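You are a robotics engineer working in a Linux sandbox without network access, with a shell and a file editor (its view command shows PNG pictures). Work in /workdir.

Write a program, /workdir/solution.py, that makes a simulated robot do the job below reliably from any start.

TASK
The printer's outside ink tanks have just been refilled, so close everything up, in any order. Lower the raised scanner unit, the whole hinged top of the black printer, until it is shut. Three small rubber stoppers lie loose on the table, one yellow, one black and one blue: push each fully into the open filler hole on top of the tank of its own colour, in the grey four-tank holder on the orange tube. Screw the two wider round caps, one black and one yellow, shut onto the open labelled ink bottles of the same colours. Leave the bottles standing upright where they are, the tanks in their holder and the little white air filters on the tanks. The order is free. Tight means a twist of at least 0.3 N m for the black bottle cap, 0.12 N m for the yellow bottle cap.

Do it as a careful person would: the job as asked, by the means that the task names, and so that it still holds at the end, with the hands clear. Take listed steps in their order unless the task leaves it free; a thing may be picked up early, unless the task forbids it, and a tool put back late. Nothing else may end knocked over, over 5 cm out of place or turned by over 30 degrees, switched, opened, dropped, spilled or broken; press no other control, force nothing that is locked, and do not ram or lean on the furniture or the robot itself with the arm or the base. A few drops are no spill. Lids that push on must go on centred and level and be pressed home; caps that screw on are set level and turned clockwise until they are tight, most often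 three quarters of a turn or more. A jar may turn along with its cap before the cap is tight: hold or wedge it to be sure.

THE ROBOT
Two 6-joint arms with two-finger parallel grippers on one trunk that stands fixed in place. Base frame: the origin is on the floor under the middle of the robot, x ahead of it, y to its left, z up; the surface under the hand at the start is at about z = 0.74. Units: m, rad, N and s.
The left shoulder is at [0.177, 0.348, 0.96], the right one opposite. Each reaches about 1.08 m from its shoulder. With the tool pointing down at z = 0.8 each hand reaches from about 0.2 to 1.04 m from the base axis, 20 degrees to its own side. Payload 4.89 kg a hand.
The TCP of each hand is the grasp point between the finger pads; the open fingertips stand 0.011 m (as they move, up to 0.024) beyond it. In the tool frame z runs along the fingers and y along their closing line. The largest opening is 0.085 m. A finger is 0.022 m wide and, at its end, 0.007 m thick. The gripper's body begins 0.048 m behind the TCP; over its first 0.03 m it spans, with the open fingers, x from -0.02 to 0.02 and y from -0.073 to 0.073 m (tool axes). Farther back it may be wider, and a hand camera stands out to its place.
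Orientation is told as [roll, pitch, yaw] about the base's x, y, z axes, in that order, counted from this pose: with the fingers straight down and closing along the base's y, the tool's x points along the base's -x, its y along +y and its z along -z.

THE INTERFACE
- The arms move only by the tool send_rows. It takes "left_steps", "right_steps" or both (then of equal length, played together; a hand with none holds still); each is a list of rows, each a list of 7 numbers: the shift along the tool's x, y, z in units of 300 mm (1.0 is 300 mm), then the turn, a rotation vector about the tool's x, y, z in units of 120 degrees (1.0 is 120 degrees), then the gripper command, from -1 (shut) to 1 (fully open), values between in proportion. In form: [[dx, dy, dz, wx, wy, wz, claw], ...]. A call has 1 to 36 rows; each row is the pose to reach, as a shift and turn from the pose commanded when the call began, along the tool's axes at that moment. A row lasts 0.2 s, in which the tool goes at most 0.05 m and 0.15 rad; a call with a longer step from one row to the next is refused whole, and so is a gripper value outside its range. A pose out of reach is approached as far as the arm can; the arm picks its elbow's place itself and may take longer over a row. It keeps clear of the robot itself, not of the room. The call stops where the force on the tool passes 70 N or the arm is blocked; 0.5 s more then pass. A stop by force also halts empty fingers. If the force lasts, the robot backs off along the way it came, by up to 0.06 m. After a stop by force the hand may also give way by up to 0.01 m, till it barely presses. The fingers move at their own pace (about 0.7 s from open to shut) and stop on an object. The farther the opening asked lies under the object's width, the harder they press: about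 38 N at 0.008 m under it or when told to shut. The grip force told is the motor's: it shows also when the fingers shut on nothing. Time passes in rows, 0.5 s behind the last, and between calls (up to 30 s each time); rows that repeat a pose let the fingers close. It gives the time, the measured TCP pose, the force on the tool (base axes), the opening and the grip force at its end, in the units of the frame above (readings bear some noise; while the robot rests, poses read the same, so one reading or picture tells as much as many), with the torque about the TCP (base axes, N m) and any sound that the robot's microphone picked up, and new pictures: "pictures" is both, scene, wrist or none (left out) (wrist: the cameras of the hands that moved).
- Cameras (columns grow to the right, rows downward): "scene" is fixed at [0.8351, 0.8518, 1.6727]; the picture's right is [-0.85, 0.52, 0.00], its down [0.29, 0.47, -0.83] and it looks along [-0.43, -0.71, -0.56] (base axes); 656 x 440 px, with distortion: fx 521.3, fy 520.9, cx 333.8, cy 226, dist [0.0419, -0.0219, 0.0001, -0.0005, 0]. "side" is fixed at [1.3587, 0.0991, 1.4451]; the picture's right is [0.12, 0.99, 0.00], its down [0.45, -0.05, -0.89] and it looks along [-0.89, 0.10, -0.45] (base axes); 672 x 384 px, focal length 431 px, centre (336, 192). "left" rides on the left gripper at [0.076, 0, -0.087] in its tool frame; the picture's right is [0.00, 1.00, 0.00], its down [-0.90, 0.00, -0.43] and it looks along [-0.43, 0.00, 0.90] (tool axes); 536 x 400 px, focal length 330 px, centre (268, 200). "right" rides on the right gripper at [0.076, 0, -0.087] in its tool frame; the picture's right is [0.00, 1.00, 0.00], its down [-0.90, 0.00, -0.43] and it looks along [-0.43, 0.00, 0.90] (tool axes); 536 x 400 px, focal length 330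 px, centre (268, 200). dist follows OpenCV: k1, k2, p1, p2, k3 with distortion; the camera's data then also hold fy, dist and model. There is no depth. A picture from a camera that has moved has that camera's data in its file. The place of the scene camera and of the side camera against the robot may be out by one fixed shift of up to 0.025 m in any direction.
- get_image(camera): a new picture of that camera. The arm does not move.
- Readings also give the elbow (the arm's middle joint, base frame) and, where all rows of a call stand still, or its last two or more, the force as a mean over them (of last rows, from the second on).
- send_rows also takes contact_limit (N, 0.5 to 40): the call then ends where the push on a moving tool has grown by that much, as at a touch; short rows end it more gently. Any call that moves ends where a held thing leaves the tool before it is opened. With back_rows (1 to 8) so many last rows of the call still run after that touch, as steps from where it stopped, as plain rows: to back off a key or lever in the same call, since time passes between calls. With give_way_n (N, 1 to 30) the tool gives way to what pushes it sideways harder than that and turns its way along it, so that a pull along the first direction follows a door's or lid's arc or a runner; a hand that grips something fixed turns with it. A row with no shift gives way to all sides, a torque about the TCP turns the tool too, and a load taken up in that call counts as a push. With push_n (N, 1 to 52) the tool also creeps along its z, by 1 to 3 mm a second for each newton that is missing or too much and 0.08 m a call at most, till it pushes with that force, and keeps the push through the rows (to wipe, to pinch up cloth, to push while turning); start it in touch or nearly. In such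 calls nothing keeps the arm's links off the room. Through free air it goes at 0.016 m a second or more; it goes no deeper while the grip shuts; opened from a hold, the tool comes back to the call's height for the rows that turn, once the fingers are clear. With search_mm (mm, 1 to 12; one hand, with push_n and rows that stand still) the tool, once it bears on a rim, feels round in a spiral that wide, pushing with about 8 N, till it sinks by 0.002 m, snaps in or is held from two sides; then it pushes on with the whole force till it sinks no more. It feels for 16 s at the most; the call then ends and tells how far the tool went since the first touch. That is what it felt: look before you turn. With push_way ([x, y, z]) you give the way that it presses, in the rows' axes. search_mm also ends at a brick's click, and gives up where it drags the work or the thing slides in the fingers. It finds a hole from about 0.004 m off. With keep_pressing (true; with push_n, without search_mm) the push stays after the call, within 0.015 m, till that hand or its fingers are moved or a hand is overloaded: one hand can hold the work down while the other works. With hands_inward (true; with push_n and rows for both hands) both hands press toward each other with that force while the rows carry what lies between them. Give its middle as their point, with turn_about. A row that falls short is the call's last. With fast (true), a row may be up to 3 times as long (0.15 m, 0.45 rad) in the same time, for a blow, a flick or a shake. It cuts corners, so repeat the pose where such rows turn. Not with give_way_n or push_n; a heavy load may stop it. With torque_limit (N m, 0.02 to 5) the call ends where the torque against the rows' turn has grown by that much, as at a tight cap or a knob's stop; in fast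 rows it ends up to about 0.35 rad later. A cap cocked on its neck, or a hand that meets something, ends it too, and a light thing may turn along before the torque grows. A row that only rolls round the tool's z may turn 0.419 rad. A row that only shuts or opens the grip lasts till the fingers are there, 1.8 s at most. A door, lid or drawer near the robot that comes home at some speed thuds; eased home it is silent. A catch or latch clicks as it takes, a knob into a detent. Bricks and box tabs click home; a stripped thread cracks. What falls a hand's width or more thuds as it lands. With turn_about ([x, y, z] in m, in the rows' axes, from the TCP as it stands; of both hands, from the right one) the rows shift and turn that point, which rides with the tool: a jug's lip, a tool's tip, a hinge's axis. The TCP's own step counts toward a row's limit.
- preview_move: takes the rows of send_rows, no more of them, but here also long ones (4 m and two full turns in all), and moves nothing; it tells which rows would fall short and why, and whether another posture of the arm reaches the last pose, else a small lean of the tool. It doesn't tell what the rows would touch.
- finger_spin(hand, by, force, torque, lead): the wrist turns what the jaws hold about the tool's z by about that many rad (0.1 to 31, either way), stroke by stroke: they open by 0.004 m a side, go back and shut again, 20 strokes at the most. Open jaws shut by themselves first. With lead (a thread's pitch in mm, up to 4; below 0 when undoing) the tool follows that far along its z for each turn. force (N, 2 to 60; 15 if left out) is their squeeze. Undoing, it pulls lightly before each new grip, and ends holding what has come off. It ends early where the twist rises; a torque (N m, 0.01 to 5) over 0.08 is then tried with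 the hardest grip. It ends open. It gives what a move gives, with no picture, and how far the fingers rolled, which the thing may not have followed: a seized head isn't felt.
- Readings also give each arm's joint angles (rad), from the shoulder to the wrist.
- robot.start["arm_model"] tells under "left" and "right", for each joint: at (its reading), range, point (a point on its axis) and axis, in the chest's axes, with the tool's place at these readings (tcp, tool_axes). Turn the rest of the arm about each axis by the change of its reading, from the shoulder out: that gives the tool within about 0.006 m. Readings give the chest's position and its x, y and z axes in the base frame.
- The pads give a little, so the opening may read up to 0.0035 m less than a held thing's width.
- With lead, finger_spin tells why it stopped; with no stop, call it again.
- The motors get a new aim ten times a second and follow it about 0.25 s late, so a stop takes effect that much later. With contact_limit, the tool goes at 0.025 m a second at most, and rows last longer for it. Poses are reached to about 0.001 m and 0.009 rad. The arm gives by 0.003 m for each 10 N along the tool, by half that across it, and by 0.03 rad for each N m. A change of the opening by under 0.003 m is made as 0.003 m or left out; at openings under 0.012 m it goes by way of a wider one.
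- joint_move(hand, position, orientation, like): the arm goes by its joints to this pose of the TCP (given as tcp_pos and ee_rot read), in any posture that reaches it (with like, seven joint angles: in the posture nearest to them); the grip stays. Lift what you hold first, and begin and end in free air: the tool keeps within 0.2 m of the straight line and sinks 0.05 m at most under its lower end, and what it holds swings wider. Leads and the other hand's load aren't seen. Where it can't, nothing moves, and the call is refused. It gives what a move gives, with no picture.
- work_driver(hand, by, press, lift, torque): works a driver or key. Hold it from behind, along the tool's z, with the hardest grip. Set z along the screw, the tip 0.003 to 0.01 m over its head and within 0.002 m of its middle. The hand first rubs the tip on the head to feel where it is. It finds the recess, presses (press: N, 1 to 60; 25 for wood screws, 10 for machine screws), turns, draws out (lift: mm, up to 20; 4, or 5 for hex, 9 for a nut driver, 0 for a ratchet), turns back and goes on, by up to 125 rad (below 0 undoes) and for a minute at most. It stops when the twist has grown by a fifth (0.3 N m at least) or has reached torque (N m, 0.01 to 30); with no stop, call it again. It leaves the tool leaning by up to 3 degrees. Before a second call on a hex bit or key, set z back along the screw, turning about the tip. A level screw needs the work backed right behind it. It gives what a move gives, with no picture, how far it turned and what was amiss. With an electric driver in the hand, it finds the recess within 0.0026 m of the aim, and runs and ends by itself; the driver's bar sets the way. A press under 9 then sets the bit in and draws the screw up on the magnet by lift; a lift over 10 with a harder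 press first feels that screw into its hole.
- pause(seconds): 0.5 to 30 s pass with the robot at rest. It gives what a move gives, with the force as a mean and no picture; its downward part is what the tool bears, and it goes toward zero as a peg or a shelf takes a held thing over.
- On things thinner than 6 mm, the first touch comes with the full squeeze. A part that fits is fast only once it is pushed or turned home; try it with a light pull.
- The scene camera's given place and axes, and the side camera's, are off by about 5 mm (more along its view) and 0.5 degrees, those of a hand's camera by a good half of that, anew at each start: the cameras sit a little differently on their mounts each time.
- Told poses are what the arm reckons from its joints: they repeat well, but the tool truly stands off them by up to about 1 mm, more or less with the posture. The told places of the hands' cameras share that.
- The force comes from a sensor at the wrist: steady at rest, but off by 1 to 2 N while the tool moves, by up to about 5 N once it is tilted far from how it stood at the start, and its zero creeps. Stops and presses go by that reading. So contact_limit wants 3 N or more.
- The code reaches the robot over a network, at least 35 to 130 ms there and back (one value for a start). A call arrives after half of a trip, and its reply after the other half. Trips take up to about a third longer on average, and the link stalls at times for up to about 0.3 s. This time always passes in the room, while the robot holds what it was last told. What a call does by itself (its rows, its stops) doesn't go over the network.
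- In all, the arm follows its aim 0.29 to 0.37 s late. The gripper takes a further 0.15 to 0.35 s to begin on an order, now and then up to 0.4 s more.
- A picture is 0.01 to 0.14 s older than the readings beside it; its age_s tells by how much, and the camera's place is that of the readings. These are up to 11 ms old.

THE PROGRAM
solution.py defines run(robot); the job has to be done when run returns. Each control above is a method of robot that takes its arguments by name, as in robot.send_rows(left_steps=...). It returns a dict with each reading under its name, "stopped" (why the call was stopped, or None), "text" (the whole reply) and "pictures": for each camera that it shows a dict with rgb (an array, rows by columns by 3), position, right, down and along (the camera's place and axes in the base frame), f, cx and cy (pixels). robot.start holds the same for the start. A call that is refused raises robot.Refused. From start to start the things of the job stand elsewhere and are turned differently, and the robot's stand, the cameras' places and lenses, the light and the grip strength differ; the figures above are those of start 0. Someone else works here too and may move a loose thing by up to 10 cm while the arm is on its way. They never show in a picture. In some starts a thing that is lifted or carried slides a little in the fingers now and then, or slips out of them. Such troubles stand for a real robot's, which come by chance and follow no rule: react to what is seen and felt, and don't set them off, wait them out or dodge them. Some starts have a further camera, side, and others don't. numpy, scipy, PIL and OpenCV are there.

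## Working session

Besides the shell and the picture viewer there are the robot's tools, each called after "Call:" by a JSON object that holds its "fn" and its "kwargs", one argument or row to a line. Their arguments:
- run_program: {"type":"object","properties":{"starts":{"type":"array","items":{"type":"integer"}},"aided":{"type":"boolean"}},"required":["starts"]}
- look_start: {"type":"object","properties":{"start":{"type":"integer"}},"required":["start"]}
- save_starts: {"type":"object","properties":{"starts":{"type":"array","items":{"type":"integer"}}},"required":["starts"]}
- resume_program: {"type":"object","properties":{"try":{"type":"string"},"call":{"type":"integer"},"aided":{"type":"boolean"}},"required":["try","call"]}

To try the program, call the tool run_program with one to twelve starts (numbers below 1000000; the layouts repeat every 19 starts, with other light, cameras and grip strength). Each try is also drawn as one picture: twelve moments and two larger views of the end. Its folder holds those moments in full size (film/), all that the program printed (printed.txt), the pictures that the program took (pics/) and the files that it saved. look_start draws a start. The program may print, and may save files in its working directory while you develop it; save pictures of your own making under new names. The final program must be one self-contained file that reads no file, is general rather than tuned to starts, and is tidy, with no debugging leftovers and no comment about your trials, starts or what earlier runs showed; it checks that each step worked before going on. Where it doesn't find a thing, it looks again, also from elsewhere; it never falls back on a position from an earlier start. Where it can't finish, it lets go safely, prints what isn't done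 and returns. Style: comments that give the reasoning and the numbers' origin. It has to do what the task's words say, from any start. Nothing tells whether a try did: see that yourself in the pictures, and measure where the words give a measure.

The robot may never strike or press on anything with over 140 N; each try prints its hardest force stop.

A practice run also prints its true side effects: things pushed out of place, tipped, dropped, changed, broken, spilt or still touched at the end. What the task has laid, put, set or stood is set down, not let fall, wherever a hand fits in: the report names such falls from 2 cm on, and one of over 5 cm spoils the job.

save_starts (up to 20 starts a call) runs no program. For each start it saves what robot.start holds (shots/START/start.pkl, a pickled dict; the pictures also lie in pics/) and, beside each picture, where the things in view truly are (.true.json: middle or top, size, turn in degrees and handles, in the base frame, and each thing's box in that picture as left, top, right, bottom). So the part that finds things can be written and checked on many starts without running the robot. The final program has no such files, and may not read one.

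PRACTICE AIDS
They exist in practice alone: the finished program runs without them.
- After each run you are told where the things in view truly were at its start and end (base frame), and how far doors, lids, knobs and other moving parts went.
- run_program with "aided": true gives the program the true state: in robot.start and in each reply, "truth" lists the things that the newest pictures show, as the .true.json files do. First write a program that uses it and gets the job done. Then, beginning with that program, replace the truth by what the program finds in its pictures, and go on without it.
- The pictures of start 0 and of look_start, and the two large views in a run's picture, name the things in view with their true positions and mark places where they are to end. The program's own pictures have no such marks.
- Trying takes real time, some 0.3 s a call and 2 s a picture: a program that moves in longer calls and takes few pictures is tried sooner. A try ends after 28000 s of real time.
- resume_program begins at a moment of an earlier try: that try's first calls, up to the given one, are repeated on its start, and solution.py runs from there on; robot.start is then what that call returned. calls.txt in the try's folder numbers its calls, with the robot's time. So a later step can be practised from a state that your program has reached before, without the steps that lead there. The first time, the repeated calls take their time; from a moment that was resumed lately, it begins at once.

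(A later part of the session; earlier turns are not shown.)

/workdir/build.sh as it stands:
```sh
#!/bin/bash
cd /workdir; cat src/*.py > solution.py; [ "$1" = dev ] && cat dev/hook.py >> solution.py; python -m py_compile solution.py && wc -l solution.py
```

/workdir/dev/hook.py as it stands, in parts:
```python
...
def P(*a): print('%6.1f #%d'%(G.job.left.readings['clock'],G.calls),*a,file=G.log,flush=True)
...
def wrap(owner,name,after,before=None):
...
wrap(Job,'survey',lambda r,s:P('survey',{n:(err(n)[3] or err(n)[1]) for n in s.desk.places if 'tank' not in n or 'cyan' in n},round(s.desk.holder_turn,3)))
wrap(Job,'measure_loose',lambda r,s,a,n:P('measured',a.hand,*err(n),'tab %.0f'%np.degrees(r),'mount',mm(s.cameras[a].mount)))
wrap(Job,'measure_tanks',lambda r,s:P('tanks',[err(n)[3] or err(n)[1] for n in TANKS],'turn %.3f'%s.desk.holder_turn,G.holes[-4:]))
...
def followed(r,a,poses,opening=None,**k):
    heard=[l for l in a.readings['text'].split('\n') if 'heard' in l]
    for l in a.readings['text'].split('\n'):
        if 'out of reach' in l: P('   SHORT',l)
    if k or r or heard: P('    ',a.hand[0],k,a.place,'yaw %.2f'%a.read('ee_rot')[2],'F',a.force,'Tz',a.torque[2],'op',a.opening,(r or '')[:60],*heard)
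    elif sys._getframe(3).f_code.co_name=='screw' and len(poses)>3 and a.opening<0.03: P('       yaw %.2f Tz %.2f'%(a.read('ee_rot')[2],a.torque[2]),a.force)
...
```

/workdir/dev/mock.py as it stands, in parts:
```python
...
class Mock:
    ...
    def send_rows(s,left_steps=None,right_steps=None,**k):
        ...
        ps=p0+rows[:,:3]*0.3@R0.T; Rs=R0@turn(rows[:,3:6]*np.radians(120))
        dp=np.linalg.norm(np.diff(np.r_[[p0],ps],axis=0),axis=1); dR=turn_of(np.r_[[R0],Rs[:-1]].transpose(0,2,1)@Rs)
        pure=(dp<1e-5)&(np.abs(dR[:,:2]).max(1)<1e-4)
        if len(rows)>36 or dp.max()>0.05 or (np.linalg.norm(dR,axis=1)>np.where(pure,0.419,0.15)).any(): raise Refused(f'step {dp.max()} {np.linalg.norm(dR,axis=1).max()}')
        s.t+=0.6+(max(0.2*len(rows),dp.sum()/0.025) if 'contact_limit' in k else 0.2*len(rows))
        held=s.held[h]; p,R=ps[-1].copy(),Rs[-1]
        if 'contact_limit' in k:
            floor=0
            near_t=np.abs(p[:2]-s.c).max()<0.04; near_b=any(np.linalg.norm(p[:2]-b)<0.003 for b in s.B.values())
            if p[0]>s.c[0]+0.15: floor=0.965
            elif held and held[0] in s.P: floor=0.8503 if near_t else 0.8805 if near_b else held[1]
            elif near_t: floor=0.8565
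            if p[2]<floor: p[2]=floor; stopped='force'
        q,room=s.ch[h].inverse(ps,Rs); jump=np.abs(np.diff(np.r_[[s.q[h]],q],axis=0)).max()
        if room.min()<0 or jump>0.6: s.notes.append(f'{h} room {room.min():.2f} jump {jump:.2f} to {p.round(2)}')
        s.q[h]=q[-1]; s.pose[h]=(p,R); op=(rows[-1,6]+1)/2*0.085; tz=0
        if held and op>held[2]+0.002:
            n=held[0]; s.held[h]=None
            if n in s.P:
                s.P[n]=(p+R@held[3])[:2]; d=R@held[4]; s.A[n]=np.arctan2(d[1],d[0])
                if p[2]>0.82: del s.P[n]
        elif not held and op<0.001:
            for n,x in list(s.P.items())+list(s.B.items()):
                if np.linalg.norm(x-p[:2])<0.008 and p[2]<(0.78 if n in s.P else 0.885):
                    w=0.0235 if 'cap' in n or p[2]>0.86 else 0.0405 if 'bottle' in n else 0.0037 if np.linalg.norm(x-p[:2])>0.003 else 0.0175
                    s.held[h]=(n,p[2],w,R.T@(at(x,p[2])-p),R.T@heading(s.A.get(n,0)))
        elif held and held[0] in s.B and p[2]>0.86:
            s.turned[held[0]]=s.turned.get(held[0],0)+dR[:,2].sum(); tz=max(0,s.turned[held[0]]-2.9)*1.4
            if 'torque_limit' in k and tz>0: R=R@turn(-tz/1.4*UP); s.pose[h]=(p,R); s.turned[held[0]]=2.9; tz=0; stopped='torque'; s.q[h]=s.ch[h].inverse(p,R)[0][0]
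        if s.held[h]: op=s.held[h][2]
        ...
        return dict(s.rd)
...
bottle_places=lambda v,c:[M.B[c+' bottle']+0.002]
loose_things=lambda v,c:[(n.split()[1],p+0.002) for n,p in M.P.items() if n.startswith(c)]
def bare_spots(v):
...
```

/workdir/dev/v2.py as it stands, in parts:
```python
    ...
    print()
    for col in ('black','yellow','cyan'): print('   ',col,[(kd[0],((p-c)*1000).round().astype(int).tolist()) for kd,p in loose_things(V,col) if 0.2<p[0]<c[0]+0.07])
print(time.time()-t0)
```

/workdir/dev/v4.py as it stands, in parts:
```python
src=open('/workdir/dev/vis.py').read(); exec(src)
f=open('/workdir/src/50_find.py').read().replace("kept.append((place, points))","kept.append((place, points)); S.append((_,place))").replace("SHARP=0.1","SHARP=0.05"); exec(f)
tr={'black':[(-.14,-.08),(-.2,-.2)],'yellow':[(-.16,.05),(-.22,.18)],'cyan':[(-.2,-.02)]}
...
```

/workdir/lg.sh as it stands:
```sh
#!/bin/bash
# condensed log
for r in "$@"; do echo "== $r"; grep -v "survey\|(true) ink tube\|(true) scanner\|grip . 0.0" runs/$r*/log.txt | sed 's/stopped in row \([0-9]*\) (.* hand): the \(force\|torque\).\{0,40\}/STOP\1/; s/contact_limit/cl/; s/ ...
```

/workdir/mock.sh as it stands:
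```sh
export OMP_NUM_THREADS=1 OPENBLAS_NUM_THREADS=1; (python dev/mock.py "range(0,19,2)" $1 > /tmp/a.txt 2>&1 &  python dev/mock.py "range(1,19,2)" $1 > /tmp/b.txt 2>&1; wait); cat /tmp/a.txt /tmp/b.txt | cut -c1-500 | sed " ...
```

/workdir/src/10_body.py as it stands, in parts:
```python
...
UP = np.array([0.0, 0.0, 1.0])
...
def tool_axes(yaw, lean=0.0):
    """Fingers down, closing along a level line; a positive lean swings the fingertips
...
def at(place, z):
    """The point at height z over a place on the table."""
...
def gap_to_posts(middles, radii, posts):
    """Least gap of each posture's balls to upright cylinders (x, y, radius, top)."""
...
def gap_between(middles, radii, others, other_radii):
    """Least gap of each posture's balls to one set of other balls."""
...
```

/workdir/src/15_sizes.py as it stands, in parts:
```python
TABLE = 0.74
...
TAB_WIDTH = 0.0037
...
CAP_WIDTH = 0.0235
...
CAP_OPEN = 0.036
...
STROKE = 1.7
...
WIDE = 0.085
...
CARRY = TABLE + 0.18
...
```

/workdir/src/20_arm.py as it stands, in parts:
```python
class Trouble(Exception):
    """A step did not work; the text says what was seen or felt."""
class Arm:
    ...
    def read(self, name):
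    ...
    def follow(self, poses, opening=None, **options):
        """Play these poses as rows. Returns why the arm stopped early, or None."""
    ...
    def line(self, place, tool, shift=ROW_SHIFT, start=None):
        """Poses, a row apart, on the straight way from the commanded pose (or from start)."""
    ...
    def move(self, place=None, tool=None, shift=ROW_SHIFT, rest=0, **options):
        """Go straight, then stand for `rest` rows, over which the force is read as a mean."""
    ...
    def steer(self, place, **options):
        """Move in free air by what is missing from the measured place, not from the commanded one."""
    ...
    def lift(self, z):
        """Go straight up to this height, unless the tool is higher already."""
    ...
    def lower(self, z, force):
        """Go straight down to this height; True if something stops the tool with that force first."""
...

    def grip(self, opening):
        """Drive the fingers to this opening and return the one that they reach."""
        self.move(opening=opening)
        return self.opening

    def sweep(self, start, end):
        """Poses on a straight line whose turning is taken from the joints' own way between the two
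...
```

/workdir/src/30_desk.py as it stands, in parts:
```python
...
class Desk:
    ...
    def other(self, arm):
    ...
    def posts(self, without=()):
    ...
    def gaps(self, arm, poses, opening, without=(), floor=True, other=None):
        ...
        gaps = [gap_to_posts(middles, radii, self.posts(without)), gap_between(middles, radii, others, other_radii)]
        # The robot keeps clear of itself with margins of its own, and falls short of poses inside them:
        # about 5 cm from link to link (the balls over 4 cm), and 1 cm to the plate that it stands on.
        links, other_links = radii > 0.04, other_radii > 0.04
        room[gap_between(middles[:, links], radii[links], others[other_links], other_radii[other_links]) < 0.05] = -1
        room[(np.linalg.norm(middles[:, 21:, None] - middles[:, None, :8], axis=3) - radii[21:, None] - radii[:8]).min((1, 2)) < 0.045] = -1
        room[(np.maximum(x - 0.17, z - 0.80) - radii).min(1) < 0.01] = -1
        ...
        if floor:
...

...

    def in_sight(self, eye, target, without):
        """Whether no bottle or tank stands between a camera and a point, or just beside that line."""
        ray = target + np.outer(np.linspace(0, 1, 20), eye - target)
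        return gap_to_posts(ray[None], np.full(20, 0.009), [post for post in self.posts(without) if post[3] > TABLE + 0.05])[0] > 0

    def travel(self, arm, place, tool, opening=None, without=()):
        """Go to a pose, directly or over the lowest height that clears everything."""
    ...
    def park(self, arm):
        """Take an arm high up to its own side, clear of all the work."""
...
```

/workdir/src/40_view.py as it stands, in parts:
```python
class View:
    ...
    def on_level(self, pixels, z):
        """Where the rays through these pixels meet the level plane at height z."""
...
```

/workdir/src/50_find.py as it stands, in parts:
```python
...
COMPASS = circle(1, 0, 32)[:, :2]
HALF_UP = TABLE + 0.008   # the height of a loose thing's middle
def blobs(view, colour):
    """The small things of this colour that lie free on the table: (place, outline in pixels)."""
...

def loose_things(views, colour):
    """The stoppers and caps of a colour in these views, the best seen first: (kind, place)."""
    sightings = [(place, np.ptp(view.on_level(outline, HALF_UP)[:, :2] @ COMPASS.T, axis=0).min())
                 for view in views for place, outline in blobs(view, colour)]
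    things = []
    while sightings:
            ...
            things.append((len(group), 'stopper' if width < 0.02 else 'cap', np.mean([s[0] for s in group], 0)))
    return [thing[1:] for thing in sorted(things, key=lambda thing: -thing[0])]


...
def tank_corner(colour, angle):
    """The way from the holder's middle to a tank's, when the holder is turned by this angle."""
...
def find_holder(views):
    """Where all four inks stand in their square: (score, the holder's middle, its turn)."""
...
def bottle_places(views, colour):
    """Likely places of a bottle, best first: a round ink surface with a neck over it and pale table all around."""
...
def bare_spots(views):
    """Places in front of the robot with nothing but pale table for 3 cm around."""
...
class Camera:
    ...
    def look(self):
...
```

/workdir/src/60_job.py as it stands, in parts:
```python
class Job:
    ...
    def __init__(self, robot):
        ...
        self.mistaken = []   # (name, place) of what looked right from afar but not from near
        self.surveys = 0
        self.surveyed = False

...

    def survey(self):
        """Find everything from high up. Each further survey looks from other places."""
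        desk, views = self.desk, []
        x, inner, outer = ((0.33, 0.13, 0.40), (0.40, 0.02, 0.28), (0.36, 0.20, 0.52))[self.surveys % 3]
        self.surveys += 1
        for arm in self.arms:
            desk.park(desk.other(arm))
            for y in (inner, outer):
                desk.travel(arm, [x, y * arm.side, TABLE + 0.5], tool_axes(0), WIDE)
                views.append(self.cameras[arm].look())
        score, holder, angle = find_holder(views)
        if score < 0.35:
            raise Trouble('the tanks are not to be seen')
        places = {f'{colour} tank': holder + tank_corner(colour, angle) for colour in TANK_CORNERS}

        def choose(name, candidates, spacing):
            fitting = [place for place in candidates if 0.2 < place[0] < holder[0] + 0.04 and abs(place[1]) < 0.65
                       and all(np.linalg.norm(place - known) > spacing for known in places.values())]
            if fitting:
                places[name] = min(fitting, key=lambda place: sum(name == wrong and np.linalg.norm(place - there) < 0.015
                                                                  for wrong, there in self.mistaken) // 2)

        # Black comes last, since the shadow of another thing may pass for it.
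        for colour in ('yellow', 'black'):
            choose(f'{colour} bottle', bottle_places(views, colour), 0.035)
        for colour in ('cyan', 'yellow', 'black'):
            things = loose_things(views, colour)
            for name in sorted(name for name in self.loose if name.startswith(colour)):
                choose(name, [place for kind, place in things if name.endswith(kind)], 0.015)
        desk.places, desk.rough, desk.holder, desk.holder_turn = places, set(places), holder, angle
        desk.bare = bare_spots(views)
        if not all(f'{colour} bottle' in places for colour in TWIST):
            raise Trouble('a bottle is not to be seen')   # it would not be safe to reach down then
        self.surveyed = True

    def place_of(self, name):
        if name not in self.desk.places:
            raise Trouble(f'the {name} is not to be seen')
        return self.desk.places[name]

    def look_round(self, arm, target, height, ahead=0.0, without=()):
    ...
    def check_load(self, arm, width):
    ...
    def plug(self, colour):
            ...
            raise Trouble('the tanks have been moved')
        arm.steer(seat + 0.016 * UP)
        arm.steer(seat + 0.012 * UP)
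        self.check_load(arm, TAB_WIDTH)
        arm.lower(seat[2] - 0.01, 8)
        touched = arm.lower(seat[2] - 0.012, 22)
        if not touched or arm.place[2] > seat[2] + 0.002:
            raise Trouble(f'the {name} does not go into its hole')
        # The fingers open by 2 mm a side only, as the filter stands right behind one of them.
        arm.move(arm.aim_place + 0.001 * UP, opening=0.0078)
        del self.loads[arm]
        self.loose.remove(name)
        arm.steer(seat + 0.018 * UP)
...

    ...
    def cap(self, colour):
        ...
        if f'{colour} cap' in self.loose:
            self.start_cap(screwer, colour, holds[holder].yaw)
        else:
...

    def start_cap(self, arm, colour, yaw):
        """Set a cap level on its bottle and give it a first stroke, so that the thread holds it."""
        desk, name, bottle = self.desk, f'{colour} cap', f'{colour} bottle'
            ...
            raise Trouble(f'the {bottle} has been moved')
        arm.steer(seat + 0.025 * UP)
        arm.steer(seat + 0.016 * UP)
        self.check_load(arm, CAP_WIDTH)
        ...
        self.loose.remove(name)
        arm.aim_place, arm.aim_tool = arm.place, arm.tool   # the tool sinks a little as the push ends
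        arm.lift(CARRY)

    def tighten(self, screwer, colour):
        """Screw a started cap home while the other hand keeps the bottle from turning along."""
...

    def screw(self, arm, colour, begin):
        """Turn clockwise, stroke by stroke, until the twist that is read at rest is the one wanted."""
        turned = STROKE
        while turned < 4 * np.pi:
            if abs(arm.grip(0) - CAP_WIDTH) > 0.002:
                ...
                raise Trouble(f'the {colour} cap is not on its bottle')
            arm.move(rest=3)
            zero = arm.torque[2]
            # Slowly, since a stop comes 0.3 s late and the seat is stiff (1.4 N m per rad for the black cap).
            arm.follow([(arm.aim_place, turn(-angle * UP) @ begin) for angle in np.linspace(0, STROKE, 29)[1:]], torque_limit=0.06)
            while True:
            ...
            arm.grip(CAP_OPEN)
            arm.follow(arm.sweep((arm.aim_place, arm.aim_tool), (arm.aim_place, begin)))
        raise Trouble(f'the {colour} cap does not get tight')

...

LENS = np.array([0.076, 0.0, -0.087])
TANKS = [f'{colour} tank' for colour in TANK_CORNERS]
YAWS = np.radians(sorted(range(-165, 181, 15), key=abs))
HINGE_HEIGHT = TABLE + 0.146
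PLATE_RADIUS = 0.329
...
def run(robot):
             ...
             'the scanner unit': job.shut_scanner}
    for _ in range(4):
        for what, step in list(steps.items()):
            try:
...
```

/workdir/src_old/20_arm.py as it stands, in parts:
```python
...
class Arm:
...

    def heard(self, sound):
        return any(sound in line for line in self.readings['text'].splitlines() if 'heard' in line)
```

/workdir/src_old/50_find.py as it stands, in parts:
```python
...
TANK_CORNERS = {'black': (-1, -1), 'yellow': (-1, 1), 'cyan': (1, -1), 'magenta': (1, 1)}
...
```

View /workdir/v/t.png

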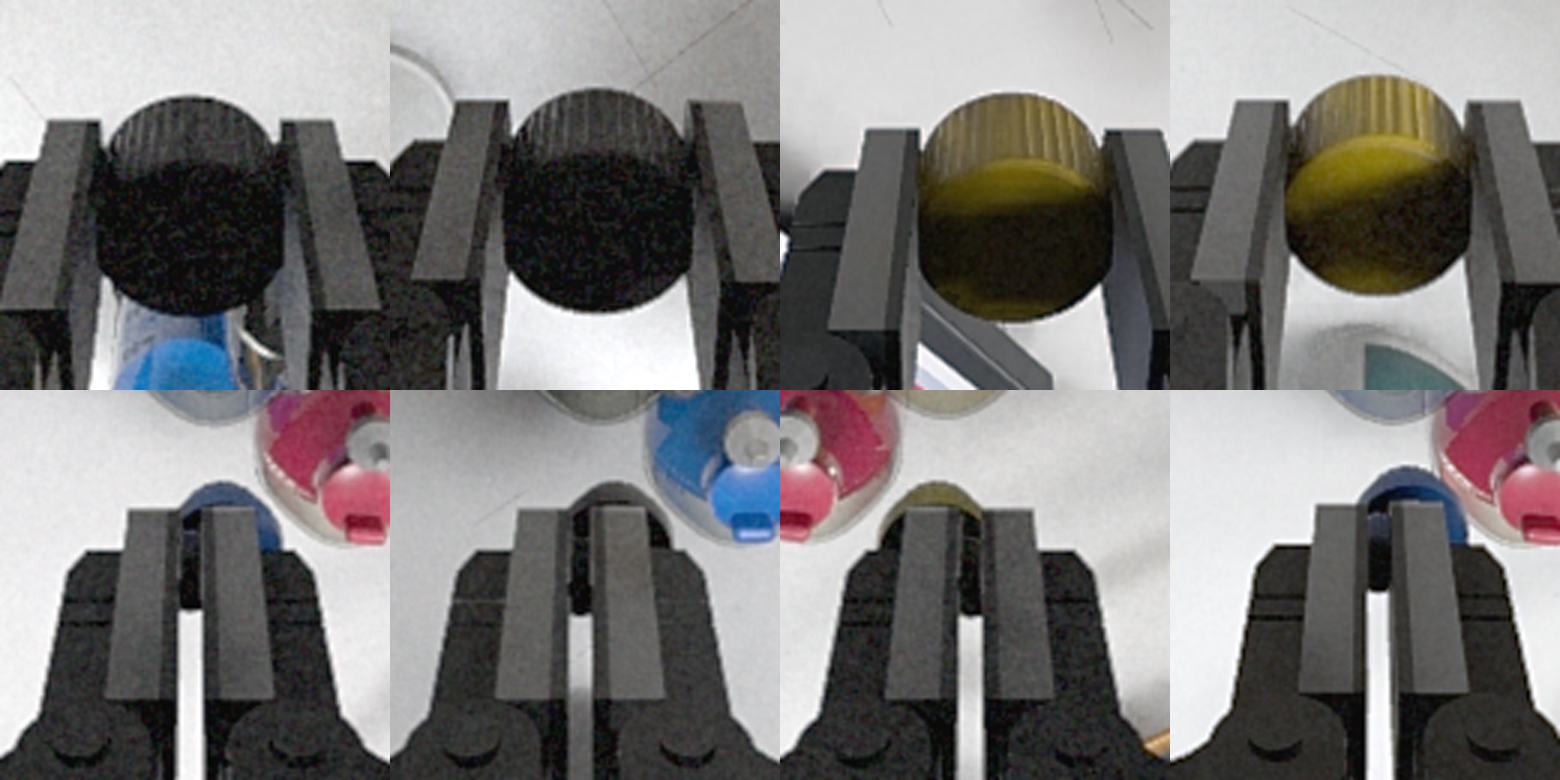

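```bash
cd /workdir && python - <<'E'
p='src/30_desk.py'; s=open(p).read()
old=s[s.index("        # The robot keeps clear of itself with margins"):s.index("        room[(np.linalg.norm(middles[:, 21:")]
new='''        # The robot keeps clear of itself with margins of its own, and falls short of poses inside them:
        # 2.5 cm round each link (the balls over 4 cm), and 1 cm to the plate that it stands on.
        room[gap_between(middles, radii + 0.025 * (radii > 0.04), others, other_radii + 0.025 * (other_radii > 0.04)) < 0] = -1
'''
s=s.replace(old,new)
s=s.replace('''    def in_sight(self, eye, target, without):
        """Whether no bottle or tank stands between a camera and a point, or just beside that line."""
        ray = target + np.outer(np.linspace(0, 1, 20), eye - target)
        return gap_to_posts(ray[None], np.full(20, 0.009), [post for post in self.posts(without) if post[3] > TABLE + 0.05])[0] > 0
''','''    def in_sight(self, eye, target, without=(), margin=0.009):
        """Whether no bottle or tank stands between a camera and a point, or just beside that line."""
        ray = target + np.outer(np.linspace(0, 1, 40), eye - target)
        return gap_to_posts(ray[None], np.full(40, margin), [post for post in self.posts(without) if post[3] > TABLE + 0.05])[0] > 0
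''')
open(p,'w').write(s)

p='src/50_find.py'; s=open(p).read()
s=s.replace('''def loose_things(views, colour):
    """The stoppers and caps of a colour in these views, the best seen first: (kind, place)."""
    sightings = [(place, np.ptp(view.on_level(outline, HALF_UP)[:, :2] @ COMPASS.T, axis=0).min())
                 for view in views for place, outline in blobs(view, colour)]
''','''def loose_things(views, colour, desk):
    """The stoppers and caps of a colour in these views, the best seen first: (kind, place).
    A blob in line with a bottle or tank is taken for a part of that."""
    sightings = [(place, np.ptp(view.on_level(outline, HALF_UP)[:, :2] @ COMPASS.T, axis=0).min())
                 for view in views for place, outline in blobs(view, colour)
                 if desk.in_sight(view.position, at(place, HALF_UP), margin=0)]
''')
open(p,'w').write(s)

p='src/20_arm.py'; s=open(p).read()
s=s.replace('''    def grip(self, opening):''','''    def touch(self, over, z, force):
        """Come sideways to a point in free air, then down until this force is felt, to z at the most.
        Returns the height at which the tool stands then."""
        self.move(at(self.aim_place, max(over[2], self.aim_place[2])))
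        self.steer(over)
        self.lower(z, force)
        return self.place[2]

    def grip(self, opening):''')
s+='''
    def heard(self, sound):
        return any(sound in line for line in self.readings['text'].splitlines() if 'heard' in line)
'''
open(p,'w').write(s)

p='src/60_job.py'; s=open(p).read()
s=s.replace('''        for colour in ('cyan', 'yellow', 'black'):
            things = loose_things(views, colour)''','''        desk.places, desk.rough, desk.holder, desk.holder_turn = places, set(places), holder, angle
        for colour in ('cyan', 'yellow', 'black'):
            things = loose_things(views, colour, desk)''')
s=s.replace('''        desk.places, desk.rough, desk.holder, desk.holder_turn = places, set(places), holder, angle
        desk.bare =''','''        desk.rough, desk.bare = set(places),''').replace("set(places), bare_spots(views)","set(places), bare_spots(views)")
old=s[s.index("        arm.steer(seat + 0.016 * UP)\n        arm.steer(seat + 0.012 * UP)"):s.index("        # The fingers open by 2 mm")]
new='''        arm.steer(seat + 0.016 * UP)
        for beside in PROBES[:13]:
            self.check_load(arm, TAB_WIDTH)
            # On the rim it would stand 6 mm higher. In the hole it snaps in under 8 N.
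            if arm.touch(seat + tool @ beside + 0.012 * UP, seat[2] - 0.006, 8) < seat[2] + 0.002 or arm.heard('snap'):
                break
        else:
            raise Trouble(f'the {name} does not go into its hole')
        seat = at(arm.place, seat[2])
        arm.lower(seat[2] - 0.012, 22)
'''
s=s.replace(old,new)
old=s[s.index("        arm.steer(seat + 0.025 * UP)\n        arm.steer(seat + 0.016 * UP)"):s.index("    def tighten(self")]
new='''        # On the neck's rim the cap stands 9 mm higher than seated. As it may have slid in the fingers, the
        # rim is felt first, 4 mm aside along the closing line, the one way in which it cannot slide.
        tool = tool_axes(yaw)
        arm.steer(seat + 0.025 * UP)
        rim = arm.touch(seat + 0.004 * tool[:, 1] + 0.02 * UP, seat[2], 5)
        if rim < seat[2] + 0.002:
            raise Trouble(f'the {name} does not meet its bottle')
        for beside in PROBES:
            self.check_load(arm, CAP_WIDTH)
            if arm.touch(at(seat + tool @ beside, rim + 0.004), rim - 0.014, 5) < rim - 0.005:
                break
        else:
            raise Trouble(f'the {name} does not go on its bottle')
        # The thread holds it from here on: lifting it would lift the bottle.
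        arm.grip(CAP_OPEN)
        del self.loads[arm]
        self.loose.remove(name)
        arm.lift(CARRY)

'''
s=s.replace(old,new)
s=s.replace('''    def start_cap(self, arm, colour, yaw):
        """Set a cap level on its bottle and give it a first stroke, so that the thread holds it."""''','''    def set_cap(self, arm, colour, yaw):
        """Set a cap level on its bottle's neck."""''').replace("self.start_cap(","self.set_cap(")
s=s.replace('''        turned = STROKE
        while turned < 4 * np.pi:''','''        turned = 0
        while turned < 4 * np.pi:''')
s=s.replace('''            arm.move(rest=3)
            zero = arm.torque[2]
''','''            arm.move(rest=3)
            zero = arm.torque[2]
            push = {'push_n': 6} if turned == 0 else {}   # until the thread has taken
''').replace("[1:]], torque_limit=0.06)","[1:]], torque_limit=0.06, **push)")
s=s.replace('''            arm.follow(arm.sweep((arm.aim_place, arm.aim_tool), (arm.aim_place, begin)))
''','''            arm.aim_place, arm.aim_tool = arm.place, arm.tool
            arm.follow(arm.sweep((arm.aim_place, arm.aim_tool), (arm.aim_place, begin)))
''')
s=s.replace('''HINGE_HEIGHT = TABLE''','''# Where a held thing is tried, in the tool frame, if it lands on the rim. A cap drops on from 1.3 mm off, so
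# the tries lie 1.9 mm apart in a honeycomb, which is longest along x: that is the way it can slide in the fingers.
PROBES = sorted((0.0019 * np.array([i + j % 2 / 2, 0.87 * j, 0]) for i in range(-4, 4) for j in (-1, 0, 1)),
                key=lambda beside: np.hypot(beside[0], 1.1 * beside[1]))
HINGE_HEIGHT = TABLE''')
s=s.replace("for _ in range(4):\n        for what","for _ in range(5):\n        for what")
open(p,'w').write(s)
p='dev/mock.py'; s=open(p).read()
s=s.replace("loose_things=lambda v,c:","loose_things=lambda v,c,d:").replace("near_b=any(np.linalg.norm(p[:2]-b)<0.003 for b in s.B.values())","near_b=min(np.linalg.norm(p[:2]-b) for b in s.B.values())").replace("0.8805 if near_b else held[1]","0.8805 if near_b<0.0013 else 0.8895 if near_b<0.02 else held[1]").replace("s.turned[held[0]]-2.9","s.turned[held[0]]-4.45").replace("s.turned[held[0]]=2.9","s.turned[held[0]]=4.45")
open(p,'w').write(s)
E
grep -n "desk.bare" -B3 -A3 src/60_job.py | head -20; bash mock.sh | grep -v "ok \[\]"; sed -i 's/loose_things(V,col)/loose_things(V,col,D)/; s/^    for col in (.black.,.yellow.,.cyan.)/    D=Desk([]); D.places={f"{n} tank":c+tank_corner(n,0) for n in TANK_CORNERS}|{n+" bottle":m["T"][n+" ink bottle"][:2] for n in ("black","yellow")}; D.rough=set(D.places)\n&/' dev/v2.py; python dev/v2.py | grep -v "bottle\|tanks" | cut -c1-170
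```

```text
47-            things = loose_things(views, colour, desk)
48-            for name in sorted(name for name in self.loose if name.startswith(colour)):
49-                choose(name, [place for kind, place in things if name.endswith(kind)], 0.015)
50:        desk.rough, desk.bare = set(places), bare_spots(views)
51-        if not all(f'{colour} bottle' in places for colour in TWIST):
52-            raise Trouble('a bottle is not to be seen')   # it would not be safe to reach down then
53-        self.surveyed = True
2: t 422 pics 59 cpu 4 ok ['aside yellow stopper']
4: t 419 pics 56 cpu 4 ok ['aside black cap']
6: t 437 pics 59 cpu 4 ok ['aside cyan stopper']
8: t 490 pics 73 cpu 4 ok ['aside black stopper', 'aside yellow stopper', 'aside yellow cap']
16: t 413 pics 59 cpu 3 ok ['aside yellow stopper']
18: t 420 pics 56 cpu 4 ok ['aside black cap']
1: t 425 pics 56 cpu 4 ok ['aside black cap']
13: t 416 pics 59 cpu 4 ok ['aside yellow stopper']
17: t 414 pics 56 cpu 4 ok ['aside yellow cap']
    black [('s', [-142, -83]), ('c', [-202, -202]), ('s', [69, 209]), ('c', [-209, 884])]
    yellow [('s', [-161, 46]), ('c', [-220, 175]), ('s', [-98, 882])]
    cyan [('s', [-201, -24]), ('s', [68, 251]), ('s', [64, 277]), ('c', [-172, 890])]
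    black [('s', [-142, -80]), ('c', [-202, -201]), ('s', [-72, 21]), ('s', [65, 245]), ('s', [67, 225]), ('s', [68, 211]), ('s', [12, 550])]
    yellow [('c', [-221, 180]), ('s', [-161, 49]), ('s', [63, 352]), ('s', [63, 338])]
    cyan [('s', [-202, -20]), ('s', [65, 287]), ('s', [66, 268]), ('s', [66, 253])]
    black [('s', [-142, -79]), ('c', [-202, -199]), ('s', [68, 223]), ('c', [-214, 892])]
    yellow [('s', [-162, 52]), ('c', [-222, 182]), ('s', [68, 369]), ('s', [-103, 890])]
    cyan [('s', [-202, -19]), ('s', [68, 259]), ('s', [70, 284]), ('c', [-177, 898])]
    black [('s', [-142, -83]), ('c', [-202, -202]), ('s', [65, 235]), ('s', [57, -282]), ('s', [-221, 169]), ('s', [-62, 6]), ('s', [66, 217])]
    yellow [('c', [-222, 178]), ('s', [-163, 48]), ('s', [61, 350])]
    cyan [('s', [-203, -22]), ('s', [64, 277]), ('s', [64, 259])]
    black [('s', [-143, -76]), ('c', [-202, -196]), ('s', [18, -490]), ('s', [69, 219]), ('c', [-213, 885]), ('s', [-87, 132]), ('s', [-73, 17])]
    yellow [('s', [-162, 53]), ('c', [-221, 181]), ('s', [65, 338]), ('s', [65, 371]), ('s', [28, 553]), ('s', [-102, 883])]
    cyan [('s', [-203, -16]), ('s', [66, 287]), ('s', [67, 261]), ('c', [-176, 892])]
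    black [('s', [-141, -79]), ('c', [-200, -199]), ('s', [66, 225]), ('c', [-221, 890])]
    yellow [('s', [-162, 51]), ('c', [-223, 181]), ('s', [62, 344]), ('s', [27, 559]), ('s', [-110, 888])]
    cyan [('s', [-201, -19]), ('s', [65, 260]), ('c', [-185, 896])]
    black [('s', [-138, -80]), ('c', [-196, -200]), ('s', [53, -292]), ('s', [70, 222]), ('c', [-212, 884])]
    yellow [('s', [-157, 50]), ('c', [-217, 179]), ('s', [67, 341]), ('s', [68, 361]), ('s', [-102, 883])]
    cyan [('s', [-197, -21]), ('c', [-176, 891])]
    black [('s', [-140, -77]), ('c', [-200, -197]), ('c', [-214, 892])]
    yellow [('s', [-160, 53]), ('c', [-220, 182]), ('s', [33, 560]), ('s', [-103, 891])]
    cyan [('s', [-201, -17]), ('c', [-177, 899]), ('c', [14, 563])]
    black [('s', [-144, -76]), ('c', [-203, -197]), ('s', [64, 224]), ('s', [55, -276]), ('s', [63, 246]), ('s', [-79, 24])]
    yellow [('s', [-163, 54]), ('c', [-220, 183]), ('s', [60, 348])]
    cyan [('s', [-203, -16]), ('s', [63, 266]), ('s', [61, 289])]
    black [('s', [-141, -81]), ('c', [-201, -201]), ('s', [67, 231]), ('s', [14, 548]), ('c', [50, -294]), ('s', [70, 211])]
    yellow [('s', [-160, 50]), ('c', [-219, 181]), ('s', [64, 358]), ('c', [38, 695]), ('s', [-97, 894]), ('s', [66, 338])]
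    cyan [('s', [-201, -21]), ('s', [66, 273]), ('c', [42, 589]), ('s', [68, 254])]
1.4329380989074707
```

```bash
cd /workdir && python - <<'E'
p='src/60_job.py'; s=open(p).read()
old=s[s.index("    def survey(self):"):s.index("    def place_of")]
new='''    def survey(self):
        """Find everything from high up, and from further places as long as something is in doubt."""
        desk, views = self.desk, []
        for x, ys in VANTAGES:
            for arm in self.arms:
                desk.park(desk.other(arm))
                for y in ys:
                    desk.travel(arm, [x, y * arm.side, TABLE + 0.5], tool_axes(0), WIDE)
                    views.append(self.cameras[arm].look())
            if self.map_desk(views):
                break
        for name in ('black tank', 'black bottle', 'yellow bottle'):
            self.place_of(name)   # it is not safe to reach down before all tall things are known
        self.surveyed = True

    def map_desk(self, views):
        """Enter what these views show in the desk's map; True if nothing is left in doubt."""
        desk = self.desk
        score, holder, angle = find_holder(views)
        if score < 0.35:   # about 0.6 at the tanks
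            desk.places = {}
            return False
        desk.holder, desk.holder_turn, desk.bare = holder, angle, bare_spots(views)
        desk.places = {f'{colour} tank': holder + tank_corner(colour, angle) for colour in TANK_CORNERS}
        desk.rough = set(desk.places)

        def enter(name, candidates, spacing):
            """Take the best candidate that has not let a close look down before; True if it is a sure one."""
            ranked = [(sum(name == wrong and np.linalg.norm(place - there) < 0.015 for wrong, there in self.mistaken) // 2, not sure, i)
                      for i, (place, sure) in enumerate(candidates)
                      if 0.15 < place[0] < holder[0] + 0.04 and abs(place[1]) < 0.65
                      and all(np.linalg.norm(place - known) > spacing for known in desk.places.values())]
            if not ranked:
                return False
            desk.places[name] = candidates[min(ranked)[2]][0]
            desk.rough.add(name)
            return not any(min(ranked)[:2])

        # Black comes last, since the shadow of another thing may pass for it.
        found = [enter(f'{colour} bottle', [(place, True) for place in bottle_places(views, colour)], 0.035) for colour in ('yellow', 'black')]
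        for colour in ('cyan', 'yellow', 'black'):
            things = loose_things(views, colour, desk)
            found += [enter(name, [(place, count > 1) for count, kind, place in things if name.endswith(kind)], 0.015)
                      for name in sorted(self.loose) if name.startswith(colour)]
        return all(found)

'''
s=s.replace(old,new).replace("        self.surveys = 0\n","")
s=s.replace("LENS = np","VANTAGES = ((0.33, (0.13, 0.40)), (0.27, (0.0, 0.24)), (0.42, (0.06, 0.5)))\nLENS = np")
open(p,'w').write(s)
p='src/50_find.py'; s=open(p).read()
s=s.replace("the best seen first: (kind, place).","the best seen first: (sightings, kind, place).").replace("return [thing[1:] for thing in sorted(things, key=lambda thing: -thing[0])]","return sorted(things, key=lambda thing: -thing[0])")
open(p,'w').write(s)
p='dev/mock.py'; s=open(p).read()
s=s.replace("[(n.split()[1],p+0.002) for","[(2 if len(v)>4 or not int(sys.argv[2] if len(sys.argv)>2 else 0) else 1,n.split()[1],p+0.002) for")
open(p,'w').write(s)
p='dev/hook.py'; s=open(p).read()
s=s.replace("(r or '')[:60],*heard","(r or '')[:52],*heard").replace("wrap(Job,'measure_loose'","wrap(Job,'map_desk',lambda r,s,v:r or P('doubt',len(v),sorted(s.desk.places)))\nwrap(Job,'measure_loose'")
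open(p,'w').write(s)
E
sed -i 's/the \\(force\\|torque\\).\\{0,40\\}/the \\(force\\|torque\\)[a-z ]\\{0,14\\}/' lg.sh; bash mock.sh 4 | grep -v "ok \[\]"; ./build.sh dev
```

```text
2: t 499 pics 77 cpu 4 ok ['aside cyan stopper', 'aside yellow stopper', 'aside black cap']
4: t 469 pics 67 cpu 4 ok ['aside black cap', 'aside yellow cap']
8: t 476 pics 70 cpu 4 ok ['aside yellow stopper', 'aside yellow cap']
1: t 455 pics 60 cpu 4 ok ['aside yellow stopper']
3: t 570 pics 96 cpu 7 ['the black cap: the left hand has no free way to [ 0.242 -0.187  0.855]', 'the black cap: the left hand has no free way to [ 0.427 -0.34   0.92 ]', 'All done.'] []
5: t 445 pics 60 cpu 4 ok ['aside yellow stopper']
7: t 434 pics 60 cpu 4 ok ['aside yellow cap']
13: t 447 pics 63 cpu 4 ok ['aside black stopper']
1321 solution.py
```

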